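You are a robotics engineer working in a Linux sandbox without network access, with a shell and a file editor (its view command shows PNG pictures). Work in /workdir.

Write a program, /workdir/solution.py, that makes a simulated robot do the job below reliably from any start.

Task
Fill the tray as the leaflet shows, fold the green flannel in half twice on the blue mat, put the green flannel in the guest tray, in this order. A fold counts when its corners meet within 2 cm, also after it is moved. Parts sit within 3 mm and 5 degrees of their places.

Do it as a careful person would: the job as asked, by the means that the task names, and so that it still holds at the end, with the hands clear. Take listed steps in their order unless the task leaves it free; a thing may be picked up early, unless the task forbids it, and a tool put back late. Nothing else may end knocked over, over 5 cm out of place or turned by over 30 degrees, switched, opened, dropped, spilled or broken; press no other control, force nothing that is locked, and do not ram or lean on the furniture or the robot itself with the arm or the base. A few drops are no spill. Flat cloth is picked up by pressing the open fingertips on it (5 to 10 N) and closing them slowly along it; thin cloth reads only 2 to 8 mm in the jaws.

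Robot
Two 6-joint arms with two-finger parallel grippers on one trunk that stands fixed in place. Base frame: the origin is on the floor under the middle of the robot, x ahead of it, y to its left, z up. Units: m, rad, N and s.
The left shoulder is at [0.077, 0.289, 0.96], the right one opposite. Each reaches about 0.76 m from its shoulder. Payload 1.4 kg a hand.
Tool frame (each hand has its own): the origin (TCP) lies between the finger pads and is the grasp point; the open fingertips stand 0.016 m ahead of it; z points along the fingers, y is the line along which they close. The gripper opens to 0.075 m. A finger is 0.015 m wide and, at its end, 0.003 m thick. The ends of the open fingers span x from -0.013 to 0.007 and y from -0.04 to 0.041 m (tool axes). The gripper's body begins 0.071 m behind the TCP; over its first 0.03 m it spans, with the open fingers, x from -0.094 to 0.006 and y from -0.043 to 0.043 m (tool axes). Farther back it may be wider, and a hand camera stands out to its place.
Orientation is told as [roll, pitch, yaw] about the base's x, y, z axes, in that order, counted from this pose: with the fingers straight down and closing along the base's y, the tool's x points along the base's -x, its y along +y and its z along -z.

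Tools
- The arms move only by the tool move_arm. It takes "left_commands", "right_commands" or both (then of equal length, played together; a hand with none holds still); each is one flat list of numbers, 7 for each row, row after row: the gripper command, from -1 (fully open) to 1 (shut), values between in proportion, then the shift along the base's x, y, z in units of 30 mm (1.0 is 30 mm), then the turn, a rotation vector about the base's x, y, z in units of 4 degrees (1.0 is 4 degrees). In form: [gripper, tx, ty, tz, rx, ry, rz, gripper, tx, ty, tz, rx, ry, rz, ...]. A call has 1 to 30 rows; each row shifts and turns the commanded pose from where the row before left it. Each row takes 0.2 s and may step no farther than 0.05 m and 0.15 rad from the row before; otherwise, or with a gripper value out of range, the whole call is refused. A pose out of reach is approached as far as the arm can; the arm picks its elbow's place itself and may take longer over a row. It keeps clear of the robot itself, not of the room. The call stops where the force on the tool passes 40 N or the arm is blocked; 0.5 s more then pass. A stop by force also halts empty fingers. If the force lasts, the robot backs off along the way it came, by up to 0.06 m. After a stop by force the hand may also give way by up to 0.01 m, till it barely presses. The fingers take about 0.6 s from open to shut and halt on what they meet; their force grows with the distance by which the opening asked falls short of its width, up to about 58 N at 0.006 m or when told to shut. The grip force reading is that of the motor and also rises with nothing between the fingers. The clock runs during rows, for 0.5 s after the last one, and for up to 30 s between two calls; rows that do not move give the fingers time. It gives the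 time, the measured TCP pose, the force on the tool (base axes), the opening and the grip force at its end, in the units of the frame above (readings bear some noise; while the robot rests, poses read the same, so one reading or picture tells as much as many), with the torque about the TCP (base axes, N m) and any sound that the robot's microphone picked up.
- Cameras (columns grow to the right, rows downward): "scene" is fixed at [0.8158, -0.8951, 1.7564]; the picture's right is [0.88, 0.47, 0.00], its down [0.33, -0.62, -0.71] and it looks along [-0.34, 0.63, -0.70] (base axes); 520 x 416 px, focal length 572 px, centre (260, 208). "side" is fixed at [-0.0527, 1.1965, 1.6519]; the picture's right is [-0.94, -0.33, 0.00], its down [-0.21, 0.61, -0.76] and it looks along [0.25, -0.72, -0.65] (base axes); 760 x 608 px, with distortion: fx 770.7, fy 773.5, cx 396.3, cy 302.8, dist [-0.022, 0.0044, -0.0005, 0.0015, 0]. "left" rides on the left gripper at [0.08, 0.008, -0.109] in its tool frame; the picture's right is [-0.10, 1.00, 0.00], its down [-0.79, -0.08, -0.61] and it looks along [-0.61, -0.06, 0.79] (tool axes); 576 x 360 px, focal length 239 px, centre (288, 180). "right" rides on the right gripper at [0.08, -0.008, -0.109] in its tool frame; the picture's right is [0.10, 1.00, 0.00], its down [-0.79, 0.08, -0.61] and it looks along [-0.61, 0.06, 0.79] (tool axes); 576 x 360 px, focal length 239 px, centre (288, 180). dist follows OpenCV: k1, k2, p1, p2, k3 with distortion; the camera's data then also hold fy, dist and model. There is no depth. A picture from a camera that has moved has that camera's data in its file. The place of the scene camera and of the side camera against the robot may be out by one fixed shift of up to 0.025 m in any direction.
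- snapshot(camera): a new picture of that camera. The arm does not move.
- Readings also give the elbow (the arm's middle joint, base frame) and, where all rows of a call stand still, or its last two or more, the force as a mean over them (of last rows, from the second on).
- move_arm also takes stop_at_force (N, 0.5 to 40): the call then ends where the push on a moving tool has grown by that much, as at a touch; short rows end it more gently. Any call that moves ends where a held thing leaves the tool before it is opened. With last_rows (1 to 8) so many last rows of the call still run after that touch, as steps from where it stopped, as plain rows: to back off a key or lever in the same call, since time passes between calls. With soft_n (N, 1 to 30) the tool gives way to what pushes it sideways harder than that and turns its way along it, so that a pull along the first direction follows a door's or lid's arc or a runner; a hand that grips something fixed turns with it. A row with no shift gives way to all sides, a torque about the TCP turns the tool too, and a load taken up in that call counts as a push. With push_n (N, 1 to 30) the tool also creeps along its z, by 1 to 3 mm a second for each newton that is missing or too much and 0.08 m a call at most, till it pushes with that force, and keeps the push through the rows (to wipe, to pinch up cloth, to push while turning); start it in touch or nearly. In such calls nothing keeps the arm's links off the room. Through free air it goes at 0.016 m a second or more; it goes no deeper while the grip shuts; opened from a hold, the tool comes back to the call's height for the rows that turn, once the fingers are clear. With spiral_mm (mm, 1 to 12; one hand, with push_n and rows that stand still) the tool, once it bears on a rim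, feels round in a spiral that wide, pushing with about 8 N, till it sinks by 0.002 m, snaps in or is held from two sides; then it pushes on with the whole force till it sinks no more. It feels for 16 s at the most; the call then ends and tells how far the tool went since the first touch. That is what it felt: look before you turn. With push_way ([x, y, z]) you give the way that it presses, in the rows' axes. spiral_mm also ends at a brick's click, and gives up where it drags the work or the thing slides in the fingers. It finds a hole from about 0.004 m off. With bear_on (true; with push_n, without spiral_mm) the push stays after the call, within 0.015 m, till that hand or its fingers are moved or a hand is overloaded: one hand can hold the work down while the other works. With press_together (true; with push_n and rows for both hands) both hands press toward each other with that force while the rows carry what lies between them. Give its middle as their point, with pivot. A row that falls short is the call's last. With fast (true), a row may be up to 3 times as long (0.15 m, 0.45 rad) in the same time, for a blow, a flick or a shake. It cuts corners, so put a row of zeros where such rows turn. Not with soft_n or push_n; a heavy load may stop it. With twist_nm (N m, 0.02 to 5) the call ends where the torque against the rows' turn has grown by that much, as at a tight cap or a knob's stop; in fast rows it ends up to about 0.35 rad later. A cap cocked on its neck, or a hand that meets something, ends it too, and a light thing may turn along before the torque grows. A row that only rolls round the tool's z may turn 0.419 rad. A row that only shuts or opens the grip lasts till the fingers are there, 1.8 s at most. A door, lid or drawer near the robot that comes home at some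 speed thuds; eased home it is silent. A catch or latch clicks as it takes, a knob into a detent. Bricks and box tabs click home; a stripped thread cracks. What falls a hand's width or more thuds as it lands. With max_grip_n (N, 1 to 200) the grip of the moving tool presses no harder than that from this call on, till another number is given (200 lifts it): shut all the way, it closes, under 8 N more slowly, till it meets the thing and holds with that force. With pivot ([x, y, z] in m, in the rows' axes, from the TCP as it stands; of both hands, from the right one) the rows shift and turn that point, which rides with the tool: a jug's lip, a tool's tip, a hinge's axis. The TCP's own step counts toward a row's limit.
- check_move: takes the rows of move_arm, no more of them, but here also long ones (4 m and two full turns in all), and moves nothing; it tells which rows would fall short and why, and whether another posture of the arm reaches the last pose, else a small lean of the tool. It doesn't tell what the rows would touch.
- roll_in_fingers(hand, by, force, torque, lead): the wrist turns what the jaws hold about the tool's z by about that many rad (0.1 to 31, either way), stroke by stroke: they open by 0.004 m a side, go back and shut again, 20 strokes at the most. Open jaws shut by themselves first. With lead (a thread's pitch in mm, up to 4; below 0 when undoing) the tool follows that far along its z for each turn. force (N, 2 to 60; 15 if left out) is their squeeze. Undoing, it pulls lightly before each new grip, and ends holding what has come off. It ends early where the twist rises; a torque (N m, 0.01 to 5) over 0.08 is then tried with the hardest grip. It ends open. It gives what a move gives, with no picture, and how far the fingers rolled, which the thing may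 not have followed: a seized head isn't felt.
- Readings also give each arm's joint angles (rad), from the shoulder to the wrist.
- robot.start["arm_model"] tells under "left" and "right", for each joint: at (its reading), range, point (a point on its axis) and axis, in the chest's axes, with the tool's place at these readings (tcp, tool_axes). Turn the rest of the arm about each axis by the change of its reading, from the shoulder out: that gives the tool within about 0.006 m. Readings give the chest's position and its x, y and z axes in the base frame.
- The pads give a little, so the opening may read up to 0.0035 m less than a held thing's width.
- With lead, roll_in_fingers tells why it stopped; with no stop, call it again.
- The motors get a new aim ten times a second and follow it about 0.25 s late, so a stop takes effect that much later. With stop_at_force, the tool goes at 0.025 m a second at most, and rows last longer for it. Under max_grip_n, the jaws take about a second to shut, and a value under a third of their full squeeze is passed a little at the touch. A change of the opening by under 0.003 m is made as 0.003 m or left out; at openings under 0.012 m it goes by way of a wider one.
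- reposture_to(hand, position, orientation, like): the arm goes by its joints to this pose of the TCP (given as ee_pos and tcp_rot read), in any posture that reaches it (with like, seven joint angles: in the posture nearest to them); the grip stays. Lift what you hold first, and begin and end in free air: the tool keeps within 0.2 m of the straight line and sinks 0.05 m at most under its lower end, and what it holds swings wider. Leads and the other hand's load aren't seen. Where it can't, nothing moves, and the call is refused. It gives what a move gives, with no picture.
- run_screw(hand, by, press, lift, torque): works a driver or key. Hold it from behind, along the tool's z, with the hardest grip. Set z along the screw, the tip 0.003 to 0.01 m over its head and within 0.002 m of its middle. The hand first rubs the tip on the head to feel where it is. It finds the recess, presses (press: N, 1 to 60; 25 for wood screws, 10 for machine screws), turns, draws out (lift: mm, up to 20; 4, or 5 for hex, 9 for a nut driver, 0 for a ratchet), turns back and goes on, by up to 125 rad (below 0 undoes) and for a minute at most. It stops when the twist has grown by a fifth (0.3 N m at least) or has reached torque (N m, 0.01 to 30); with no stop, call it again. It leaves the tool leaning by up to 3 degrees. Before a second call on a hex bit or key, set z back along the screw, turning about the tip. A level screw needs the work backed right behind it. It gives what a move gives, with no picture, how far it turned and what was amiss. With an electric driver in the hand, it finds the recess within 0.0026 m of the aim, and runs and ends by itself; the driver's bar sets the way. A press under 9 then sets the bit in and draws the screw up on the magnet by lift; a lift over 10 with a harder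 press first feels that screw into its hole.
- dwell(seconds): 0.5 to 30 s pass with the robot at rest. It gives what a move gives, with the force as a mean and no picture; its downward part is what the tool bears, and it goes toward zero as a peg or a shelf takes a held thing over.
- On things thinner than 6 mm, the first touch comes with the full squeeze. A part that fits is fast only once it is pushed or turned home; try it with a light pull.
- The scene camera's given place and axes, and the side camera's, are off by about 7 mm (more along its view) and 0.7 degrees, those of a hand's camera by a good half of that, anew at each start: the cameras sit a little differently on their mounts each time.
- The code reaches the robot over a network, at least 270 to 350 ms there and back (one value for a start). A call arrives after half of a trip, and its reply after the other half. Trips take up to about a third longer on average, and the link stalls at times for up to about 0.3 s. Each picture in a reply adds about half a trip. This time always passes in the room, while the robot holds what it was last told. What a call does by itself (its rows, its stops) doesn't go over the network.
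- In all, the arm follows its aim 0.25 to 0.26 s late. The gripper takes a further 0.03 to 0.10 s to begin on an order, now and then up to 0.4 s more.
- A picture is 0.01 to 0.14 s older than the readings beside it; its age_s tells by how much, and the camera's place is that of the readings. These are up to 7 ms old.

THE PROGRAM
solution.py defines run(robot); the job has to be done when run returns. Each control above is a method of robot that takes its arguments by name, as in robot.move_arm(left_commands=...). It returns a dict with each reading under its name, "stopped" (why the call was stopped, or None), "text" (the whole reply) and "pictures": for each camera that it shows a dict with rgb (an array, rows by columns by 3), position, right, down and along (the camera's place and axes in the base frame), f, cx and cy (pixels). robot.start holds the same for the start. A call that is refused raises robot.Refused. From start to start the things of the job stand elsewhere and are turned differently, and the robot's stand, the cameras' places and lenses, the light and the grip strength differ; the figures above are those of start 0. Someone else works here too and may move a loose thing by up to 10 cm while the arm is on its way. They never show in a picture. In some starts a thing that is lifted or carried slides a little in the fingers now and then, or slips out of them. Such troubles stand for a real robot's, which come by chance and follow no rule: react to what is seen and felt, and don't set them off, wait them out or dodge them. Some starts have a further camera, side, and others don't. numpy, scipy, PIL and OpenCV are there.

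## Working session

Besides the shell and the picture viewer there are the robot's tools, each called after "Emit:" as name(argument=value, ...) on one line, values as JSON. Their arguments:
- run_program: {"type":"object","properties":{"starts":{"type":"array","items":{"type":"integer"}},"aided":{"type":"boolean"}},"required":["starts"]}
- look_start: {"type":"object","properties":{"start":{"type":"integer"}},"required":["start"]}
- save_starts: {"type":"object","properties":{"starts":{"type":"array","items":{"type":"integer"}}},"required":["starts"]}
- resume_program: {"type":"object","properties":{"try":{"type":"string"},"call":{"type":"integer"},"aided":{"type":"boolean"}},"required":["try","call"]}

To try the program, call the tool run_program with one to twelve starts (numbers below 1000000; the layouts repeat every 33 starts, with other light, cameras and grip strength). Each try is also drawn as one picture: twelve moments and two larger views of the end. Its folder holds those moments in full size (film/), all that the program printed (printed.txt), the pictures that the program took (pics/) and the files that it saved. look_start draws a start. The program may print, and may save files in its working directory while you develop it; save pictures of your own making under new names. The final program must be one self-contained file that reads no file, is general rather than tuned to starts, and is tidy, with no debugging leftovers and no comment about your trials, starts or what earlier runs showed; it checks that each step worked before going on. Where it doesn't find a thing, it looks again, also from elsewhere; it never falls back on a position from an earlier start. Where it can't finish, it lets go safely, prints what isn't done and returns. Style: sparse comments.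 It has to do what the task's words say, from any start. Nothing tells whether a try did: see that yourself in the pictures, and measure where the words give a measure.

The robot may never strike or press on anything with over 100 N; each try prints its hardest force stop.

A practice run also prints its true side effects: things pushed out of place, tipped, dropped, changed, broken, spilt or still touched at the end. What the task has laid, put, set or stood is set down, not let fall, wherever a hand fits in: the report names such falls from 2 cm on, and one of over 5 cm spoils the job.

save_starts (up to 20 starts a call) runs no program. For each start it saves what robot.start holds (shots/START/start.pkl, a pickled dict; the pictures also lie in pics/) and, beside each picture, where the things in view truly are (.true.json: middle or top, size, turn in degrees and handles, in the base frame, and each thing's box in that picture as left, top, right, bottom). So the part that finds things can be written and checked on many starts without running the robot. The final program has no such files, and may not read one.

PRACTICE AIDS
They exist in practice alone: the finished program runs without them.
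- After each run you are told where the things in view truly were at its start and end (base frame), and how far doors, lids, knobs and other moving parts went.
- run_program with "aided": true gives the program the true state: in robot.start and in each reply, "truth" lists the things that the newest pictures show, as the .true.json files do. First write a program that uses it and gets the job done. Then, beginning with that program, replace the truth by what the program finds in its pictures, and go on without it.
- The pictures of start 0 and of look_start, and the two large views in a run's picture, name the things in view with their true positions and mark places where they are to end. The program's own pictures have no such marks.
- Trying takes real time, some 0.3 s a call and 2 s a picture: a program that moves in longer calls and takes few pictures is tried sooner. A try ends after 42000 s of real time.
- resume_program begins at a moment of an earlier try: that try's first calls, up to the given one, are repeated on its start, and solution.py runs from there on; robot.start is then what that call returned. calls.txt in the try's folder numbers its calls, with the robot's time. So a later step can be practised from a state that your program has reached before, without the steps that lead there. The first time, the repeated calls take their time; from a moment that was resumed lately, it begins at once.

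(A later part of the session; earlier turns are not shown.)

```bash
cd /workdir; sed -n 1,119p src/parts.py | cut -c1-170; cat tools/vw.py | cut -c1-200; grep -h -E "(found|searched) lid" runs/05[12]_start*/say.txt | awk '{print $3,$5,$6,$7,$8}' | tr '\n' ';' | cut -c1-1800
```

```text
# ---------------------------------------------------------------- seeing the parts

SURE, FOUND, FOLLOWED = 0.5, 0.38, 0.16

# Two ends of a stretch of log(green/red), log(green/blue), and its width.
COLOURS = {'green': (0.26, 0.45, 0.38, 0.48, 0.16), 'orange': (-0.45, 0.5, -0.57, 1.0, 0.07), 'pink': (-0.52, 0.03, -0.35, -0.06, 0.1),
           'white': (-0.03, 0.07, -0.11, 0.13, 0.055), 'teal': (0.12, -0.02, 0.42, -0.07, 0.055), 'lilac': (-0.19, -0.25, -0.16, -0.2, 0.08),
           'red': (-1.0, 0.35, -0.75, 0.1, 0.2), 'bamboo': (-0.23, 0.4, -0.38, 0.8, 0.05), 'blue': (0.1, -0.13, 0.4, -0.3, 0.09)}


def likeness(hues, colour):
    *ends, width = COLOURS[colour]
    a, b = np.float32(ends).reshape(2, 2)
    share = np.clip((hues - a) @ (b - a) / ((b - a) @ (b - a)), 0, 1)
    return np.clip(2 - norm(hues - a - share[..., None] * (b - a)) / width * 1.3, 0, 1)


def likeness_in_shade(hues, colour, labelled=False):
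    """The same for a part that may lie in the hand's warm shadow, or wear a white label."""
    both = np.stack([hues, hues - np.float32([-0.08, 0.11])])
    return np.maximum(likeness(both, colour), labelled * 0.7 * likeness(both, 'white')).max(0)


def ring(z, a, b=None, r=None):
    """A circle, an ellipse, or with r an oblong with round corners; given in mm."""
    angles = (np.arange(40) + 0.5) * np.pi / 20
    way, half = np.c_[np.cos(angles), np.sin(angles)], np.array([a, a if b is None else b])
    return np.c_[way * half if r is None else np.sign(way) * (half - r) + r * way, np.full(40, z)] / 1000


class Piece:
    """A convex piece of a part, spanned by rings."""

    def __init__(self, colour, *rings):
        self.colour = colour
        self.points = np.vstack([ring(*r) for r in rings])
        self.planes = np.unique(ConvexHull(self.points).equations.round(5), axis=0)
        low, high = self.points.min(0), self.points.max(0)
        self.middle, self.half = (low + high) / 2, (high - low) / 2
        self.rounding = rings[1][3] / 1000 if len(rings[1]) > 3 else self.half[:2].min()
        shares = np.random.default_rng(0).uniform(0, 1, (24, 2))
        sides = ring(*rings[0])[::5].repeat(3, 0), ring(*rings[-1])[::5].repeat(3, 0)
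        self.core = (sides[0] + (0.15 + 0.7 * shares[:, :1]) * (sides[1] - sides[0])) * np.c_[0.8 * np.sqrt(shares[:, [1, 1]]), np.ones(24)]

    def crossed(self, points, eye, margin=0.0005):
        room, rate = points @ self.planes[:, :3].T + self.planes[:, 3] + margin, (eye - points) @ self.planes[:, :3].T
        share = -room / np.where(rate == 0, 1e-12, rate)
        return np.where(rate < 0, share, 0).max(1) < np.where(rate >= 0, share, 1).min(1)

    def distance(self, points):
        d = np.abs(points - self.middle) - self.half
        flat = d[..., :2] + self.rounding
        d = np.stack([norm(np.maximum(flat, 0)) + np.minimum(flat.max(-1), 0) - self.rounding, d[..., 2]], -1)
        return norm(np.maximum(d, 0)) + np.minimum(d.max(-1), 0)


class Shape:
    def __init__(self, pieces, rims=(), mouth=None, is_round=True, labelled=False):
        self.pieces, self.is_round, self.labelled = pieces, is_round, labelled
        self.rims = [ring(*r) for r in rims] + ([ring(*mouth)] if mouth else [])
        self.mouth = mouth and Piece(None, (mouth[0] - 0.1, *mouth[1:]), (mouth[0] + 2, *mouth[1:]))
        self.points = np.vstack([piece.points for piece in pieces])
        self.height, self.radius = self.points[:, 2].max(), norm(self.points[:, :2]).max()
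        self.middle = self.height / 2 * UP

    def hides(self, points, eye):
        hidden = np.any([piece.crossed(points, eye) for piece in self.pieces], 0)
        return hidden & ~self.mouth.crossed(points, eye, 0.0) if self.mouth else hidden

    def contour(self, view, camera):
        """Points on its outlines and rims, their outward picture normals, and the piece of each (-1 on a rim)."""
        rows = []
        for k, points in list(enumerate(piece.points for piece in self.pieces)) + [(-1, rim) for rim in self.rims]:
            uv = view.project(points, camera)
            order = cv2.convexHull(uv.astype(np.float32), returnPoints=False)[:, 0]
            loop = np.c_[points, uv][np.r_[order, order[0]]]
            sides = np.diff(loop, axis=0)
            ends = np.cumsum(norm(sides[:, 3:]))
            marks = np.linspace(0, ends[-1], int(np.clip(ends[-1] / 2.5, 8, 120)), endpoint=False)
            i = np.searchsorted(ends, marks, 'right')
            spots = loop[i + 1] - sides[i] * ((ends[i] - marks) / norm(sides[i, 3:]))[:, None]
            normals = unit(np.roll(spots[:, 3:], -1, 0) - np.roll(spots[:, 3:], 1, 0))[:, ::-1] * [1, -1]
            keep = (normals * unit(sides[i, 3:])[:, ::-1] * [1, -1]).sum(1) > 0.9
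            if k < 0:
                keep &= np.any([piece.crossed(spots[:, :3], 2 * spots[:, :3] - camera[0], 0.0012) for piece in self.pieces], 0)
            rows.append(np.c_[spots[:, :3], normals, np.full(len(i), k)][keep])
        rows = np.vstack(rows)
        rows = rows[~np.any([piece.crossed(rows[:, :3], camera[0]) for piece in self.pieces], 0)]
        return rows[:, :3], rows[:, 3:5], rows[:, 5].astype(int)


def bottle(colour):
    return Shape([Piece(colour, (0, 13.5), (1.5, 14.9), (59.5, 14.9), (63.3, 13.7), (66.4, 10.3)),
                  Piece(colour, (66.4, 10.3), (81.3, 10.3), (81.9, 9.7))], labelled=True)


TUBE = Shape([Piece('blue', (0, 11.4), (20, 11.9)), Piece('white', (20, 11.6), (28, 11.8, 11.5), (44, 12.3, 8.6), (63, 13.1, 4.7), (83, 0.1)),
              Piece('white', (21, 1), (63, 13.1, 4.7), (84, 14.1, 0.4))], is_round=False)
DISH = Shape([Piece('teal', (0, 37.2, 25.2, 6), (10, 39, 27, 8), (16.6, 39, 27, 8), (17.5, 38.2, 26.2, 7.2))],
             mouth=(17.2, 35.8, 23.8, 4.5), is_round=False)
SOAP = Shape([Piece('lilac', (0, 24.2, 13.2, 1), (4.8, 29, 18, 6.5), (1.4, 27.6, 16.6, 5), (20.4, 27.6, 16.6, 5), (17, 29, 18, 6.5),
                    (21.8, 24.2, 13.2, 1))], is_round=False)
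POT = Shape([Piece('white', (0, 24), (44.5, 24.1), (44.8, 23.8))], [(44.5, 24.1)], mouth=(44.6, 21.2))
CANDLE = Shape([Piece('red', (0, 17.4), (26.2, 18.9))], [(26.2, 18.9)])
CANDLE.pieces[0].core[::2, 2] = CANDLE.height  # in the pot only its top shows
LID = Shape([Piece('bamboo', (0, 20), (5.9, 20)), Piece('bamboo', (5.9, 24), (11.6, 24)),
             Piece('bamboo', (11.6, 7.6), (25.8, 7.6), (26.8, 6.6))], [(11.6, 24)])


class Fixtures:
    """The tray, as what parts rest on, and it and the robot's base plate as they block the view."""

    def __init__(self, world):
        self.world = world

    @property
    def pose(self):
from env import *
use('kin','cam','world')
def views(run,ns=None):
    out=[]
    with open((glob.glob(f'/workdir/runs/{run}/views.pkl') or glob.glob(f'/workdir/runs/{run}*/views.pkl'))[0],'rb') as f:
        while True:
            try: d=pickle.load(f)
            except EOFError: break
            if ns is not None and d['n'] not in ns: continue
            v=object.__new__(View); v.__dict__.update(d); v.maps={}; v.rgb=cv2.imdecode(d['png'],1)
            v.colour = v.rgb.astype(np.float32) + 4
            v.light = v.colour[..., 0] + v.colour[..., 1]
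            v.blue = (v.colour[..., 2] - v.colour[..., 0]) / (1.5 * np.percentile(v.colour[::4, ::4], 75))
            v.free = np.ones(v.rgb.shape[:2], np.uint8)
            logs=np.log(cv2.GaussianBlur(v.colour,(0,0),0.8)); v.hues=(logs[...,1:2]-logs[...,::2]-getattr(v,'cast',0)).astype(np.float32)
            if hasattr(v,'mount'): v.mask_gripper(v.mount,v.opening)
            out.append(v)
    return out
def tile(v,w=400,h=260):
    im=v.rgb
    if v.camera in('scene','side'):
        t=[t for t in v.truth or [] if t['name']=='green flannel']
        c=v.project(np.array(t[0]['centre']) if t else np.array([.38,.33,.8]))
        s=0.5*v.focal[0]/norm(v.pose[0]-[.38,.33,.8])/h*1.1
        return cv2.warpAffine(im,np.array([[s,0,c[0]-s*w/2],[0,s,c[1]-s*h/2]]),(w,h),flags=cv2.WARP_INVERSE_MAP|cv2.INTER_CUBIC)
    return cv2.resize(im,(w,round(w*360/576)),interpolation=cv2.INTER_AREA)
if __name__=='__main__':
    V=views(sys.argv[1],[int(n) for n in sys.argv[2].split(',') if n] if ',' in sys.argv[2] else range(int(sys.argv[2]),int(sys.argv[3])+1))
    if ',' in sys.argv[2]: ns=[int(n) for n in sys.argv[2].split(',') if n]; V=[v for v in V if v.n in ns]
    else:
        lo,hi=int(sys.argv[2]),int(sys.argv[3])
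        cams=sys.argv[4].split(',') if len(sys.argv)>4 else None
        V=[v for v in V if lo<=v.n<=hi and (cams is None or v.camera in cams)]
    V=V[:24]
    sheet([tile(v) for v in V],min(4,len(V)),'/workdir/v/a.png',1,[f'{v.n} {v.camera}' for v in V]); print([v.n for v in V])
found m0.65 c0.99 s2.4 err(1,-0,1);found m0.72 c0.99 s3.4 err(1,-1,1);found m0.66 c0.94 s1.8 err(1,-2,0);found m0.73 c0.99 s2.4 err(0,-1,1);found m0.66 c0.99 s2.3 err(2,1,1);found m0.72 c0.99 s2.3 err(0,-0,1);found m0.75 c1.00 s3.5 err(-0,-1,1);found m0.71 c1.00 s3.0 err(-0,-0,-0);found m0.64 c1.00 s3.8 err(0,-0,0);found m0.66 c1.00 s3.0 err(0,-3,1);found m0.68 c0.97 s2.3 err(1,-1,1);found m0.78 c0.93 s2.0 err(0,-1,0);found m0.66 c0.99 s3.3 err(0,-1,0);found m0.70 c0.99 s3.6 err(0,-1,1);found m0.76 c1.00 s3.9 err(-0,-0,1);found m0.77 c1.00 s3.5 err(0,0,1);found m0.61 c0.88 s2.0 err(-0,-0,1);found m0.76 c0.99 s3.7 err(-0,-1,-0);found m0.74 c0.94 s3.1 err(0,0,0);found m0.82 c0.99 s3.6 err(-0,-1,1);found m0.51 c0.78 s3.3 err(-3,1,0);searched m0.51 c0.77 s3.4 err(-2,2,-0);searched m0.44 c0.68 s4.3 err(-2,3,-0);searched m0.50 c0.87 s2.3 err(215,176,17);found m0.69 c0.84 s4.4 err(0,-1,1);found m0.77 c0.99 s1.7 err(1,-1,1);found m0.73 c0.86 s1.8 err(0,0,1);found m0.60 c0.97 s3.0 err(-0,-1,0);
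```

```bash
cd /workdir/tools; python vw.py 052_start180 28 70 right,left; sed -n 24,250p ../runs/052_start180/say.txt | grep -E "refit|check|plan|trouble" | cut -c1-120 | head -50; cat ../src/setup.py
```

```text
[30, 32, 34, 36, 38, 40, 43, 45, 48, 50, 53, 55, 58, 60, 63, 65, 68, 70]
[73 342s] refit green bottle m0.35 c0.80 s1.0 err(0,1,-3)
[73 342s] refit orange bottle m0.85 c0.84 s1.0 err(-1,1,1)
[73 342s] refit toothpaste m0.78 c0.95 s1.0 err(-1,1,2)-0
[73 342s] refit pot m0.83 c0.96 s0.9 err(0,1,2)
[73 342s] refit candle m0.77 c0.96 s1.0 err(-0,0,-1)
[76 347s] refit green bottle m0.41 c0.81 s1.0 err(-1,1,-3)
[79 351s] refit green bottle m0.46 c0.83 s1.0 err(-1,0,-3)
[108 399s] check green bottle m0.79 c0.84 s1.5 err(-0,-0,0) at(138,79,8) (-1.1,0.7,0.5|-0.0,-0.0,0.0) [0.79 (-0.9,0.4,0.
[108 399s] plan orange bottle left grip0 lean0.5 merit0.90 seat
[110 406s] refit orange bottle m0.80 c0.88 s1.0 err(-2,1,1)
[110 406s] refit toothpaste m0.84 c0.98 s1.0 err(-2,1,1)-1
[110 406s] refit pot m0.90 c0.96 s0.9 err(-1,1,2)
[113 409s] refit orange bottle m0.80 c0.89 s1.0 err(-2,1,0)
[116 414s] refit orange bottle m0.75 c0.87 s1.0 err(-2,0,-0)
[147 466s] check orange bottle m0.82 c0.92 s1.5 err(-1,0,1) at(139,26,8) (-0.5,0.1,0.6|-0.0,0.0,-0.0) [0.82 (-0.6,0.0,0.
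[147 466s] plan pink bottle left grip0 lean-0.3 merit0.69 seat
[149 474s] refit pink bottle m0.70 c0.95 s1.0 err(-1,0,1)
[149 474s] refit dish m0.75 c0.96 s1.0 err(1,-1,-2)0 tilt0/3
[149 474s] refit soap m0.89 c0.96 s1.0 err(-0,-0,0)-1
[152 478s] refit pink bottle m0.69 c0.94 s1.0 err(-0,-0,1)
[155 482s] refit pink bottle m0.80 c0.92 s0.9 err(-0,-0,1)
[192 549s] check pink bottle m0.80 c0.92 s1.5 err(0,0,1) at(138,-25,8) (-0.5,1.3,0.6|0.0,-0.0,0.0) [0.80 (-0.1,0.9,0.6|0
[202 581s] refit toothpaste m0.72 c0.99 s4.0 err(-0,0,2)-1
[202 581s] plan toothpaste right grip0 lean0.4 merit0.91 seat
[204 585s] refit toothpaste m0.78 c0.97 s1.0 err(0,-0,1)-0
[204 585s] refit candle m0.89 c0.96 s0.7 err(-0,-0,-1)
[207 589s] refit toothpaste m0.77 c0.98 s1.0 err(0,-0,1)-0
[210 593s] refit toothpaste m0.82 c0.98 s1.0 err(1,-0,1)-0
[245 660s] check toothpaste m0.66 c0.99 s3.2 err(0,-0,1)-1 at(138,-77,12) (-0.9,0.6,1.2|-0.0,-0.0,-0.7) [0.66 (-0.9,0.2,
[245 660s] plan pot left grip0 lean0.4 merit0.95 seat
[247 667s] refit pot m0.85 c0.96 s1.0 err(-0,0,2)
[247 667s] refit soap m0.96 c0.83 s0.4 err(1,0,0)-1
[250 672s] refit pot m0.81 c0.96 s1.0 err(-0,0,2)
[253 676s] refit pot m0.78 c0.95 s1.0 err(-0,0,1)
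[282 725s] check pot m0.92 c0.98 s1.6 err(-0,0,-0) at(82,-57,15) (0.6,-1.0,-0.2|-0.0,-0.0,-0.0) [0.92 (0.5,-1.1,-0.2|-0.
[287 740s] refit dish m0.65 c0.91 s2.0 err(0,-0,-1)0 tilt0/3
[287 740s] plan dish left grip2 lean0.3 merit0.66 seat
[289 746s] refit dish m0.69 c0.96 s1.0 err(0,-1,-1)-0 tilt0/3
[289 746s] refit candle m0.85 c0.96 s0.7 err(-0,-0,-1)
[289 746s] refit soap m0.93 c0.96 s1.0 err(0,-0,0)-0
[292 751s] refit dish m0.61 c0.96 s0.9 err(1,-2,-1)-0 tilt0/3
[295 754s] refit dish m0.57 c0.95 s0.9 err(1,-2,-1)-0 tilt0/3
[325 806s] check dish m0.85 c0.97 s1.7 err(-0,0,-0)0 at(80,48,20) (-1.1,0.3,-0.3|-0.0,-0.0,0.0) [0.85 (-1.2,0.2,-0.3|-0.
[325 806s] plan candle left grip0 lean0.5 merit0.93 seat
[327 812s] refit candle m0.80 c0.95 s0.9 err(-0,0,-1)
[330 817s] refit candle m0.84 c0.94 s1.0 err(-0,0,-0)
[333 821s] refit candle m0.87 c0.95 s1.0 err(-0,-0,-1)
[368 878s] check candle m0.85 c0.94 s0.8 err(1,-0,0) at(81,-56,20) (0.6,0.2,0.5|0.0,0.0,0.0) [0.85 (0.6,0.2,0.5|0.0,0.0,
[373 892s] refit soap m0.92 c0.96 s1.0 err(1,-0,0)0
[373 892s] plan soap right grip1 lean-0.5 merit0.56 stop


# ---------------------------------------------------------------- getting the bearings

def get_bearings(rig):
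    """Find mat and tray, and learn from them where the hands and their cameras truly are."""
    for hand, arm in rig.arms.items():
        rig.swing(arm, [ik(hand, PARKED[hand])], opening=JAW)
    views = [rig.picture(camera) for camera in rig.cameras]
    scans = [(scan_table(v, False, (0.45, 0.0), (0.25, 0.3)), scan_table(v, True, (0.47, 0.35), (0.25, 0.4))) for v in views]
    (tray, _), (mat, _) = max(scans, key=lambda scan: scan[0][1] + scan[1][1])
    rig.world = World(tray, mat)
    for hand, arm in rig.arms.items():
        for k, (offset, distance, lean, spin, swerve) in enumerate((((0.0, 0.06), 0.36, 0.15, 0, 0), ((0.03, 0.0), 0.3, 0.2, 0.9, -0.3),
                                                                    ((0.0, 0.05), 0.3, 0.2, -0.9, 0.3), ((0.06, 0.0), 0.27, 0.55, 0, 0))):
            for more in np.arange(0, 0.6, 0.1):
                pose = watching(hand, at(rig.world.tray[:2] + offset, TABLE + 0.02), distance, lean + more, spin, swerve)
                pose[0][2] = max(pose[0][2], 0.9)
                if arm.reaches(pose, 0.08):
                    break
            rig.swing(arm, [arm.joints_for(pose)], rest=1)
            view = rig.picture(hand)
            if k == 0:
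                arm.mount = fit_mount([view, View(rig.robot.start['pictures'][hand])], arm.given_mount)
            rig.place_view(view)
        stretched = np.array([-SIDE[hand] * facing(hand, rig.world.tray) - 0.25, 0.95, 0.6, 1.43, np.pi / 2, 0.0])
        rig.swing(arm, [stretched], rest=1)
        rig.look(arm)
        rig.swing(arm, [ik(hand, PARKED[hand])])
    return views
```

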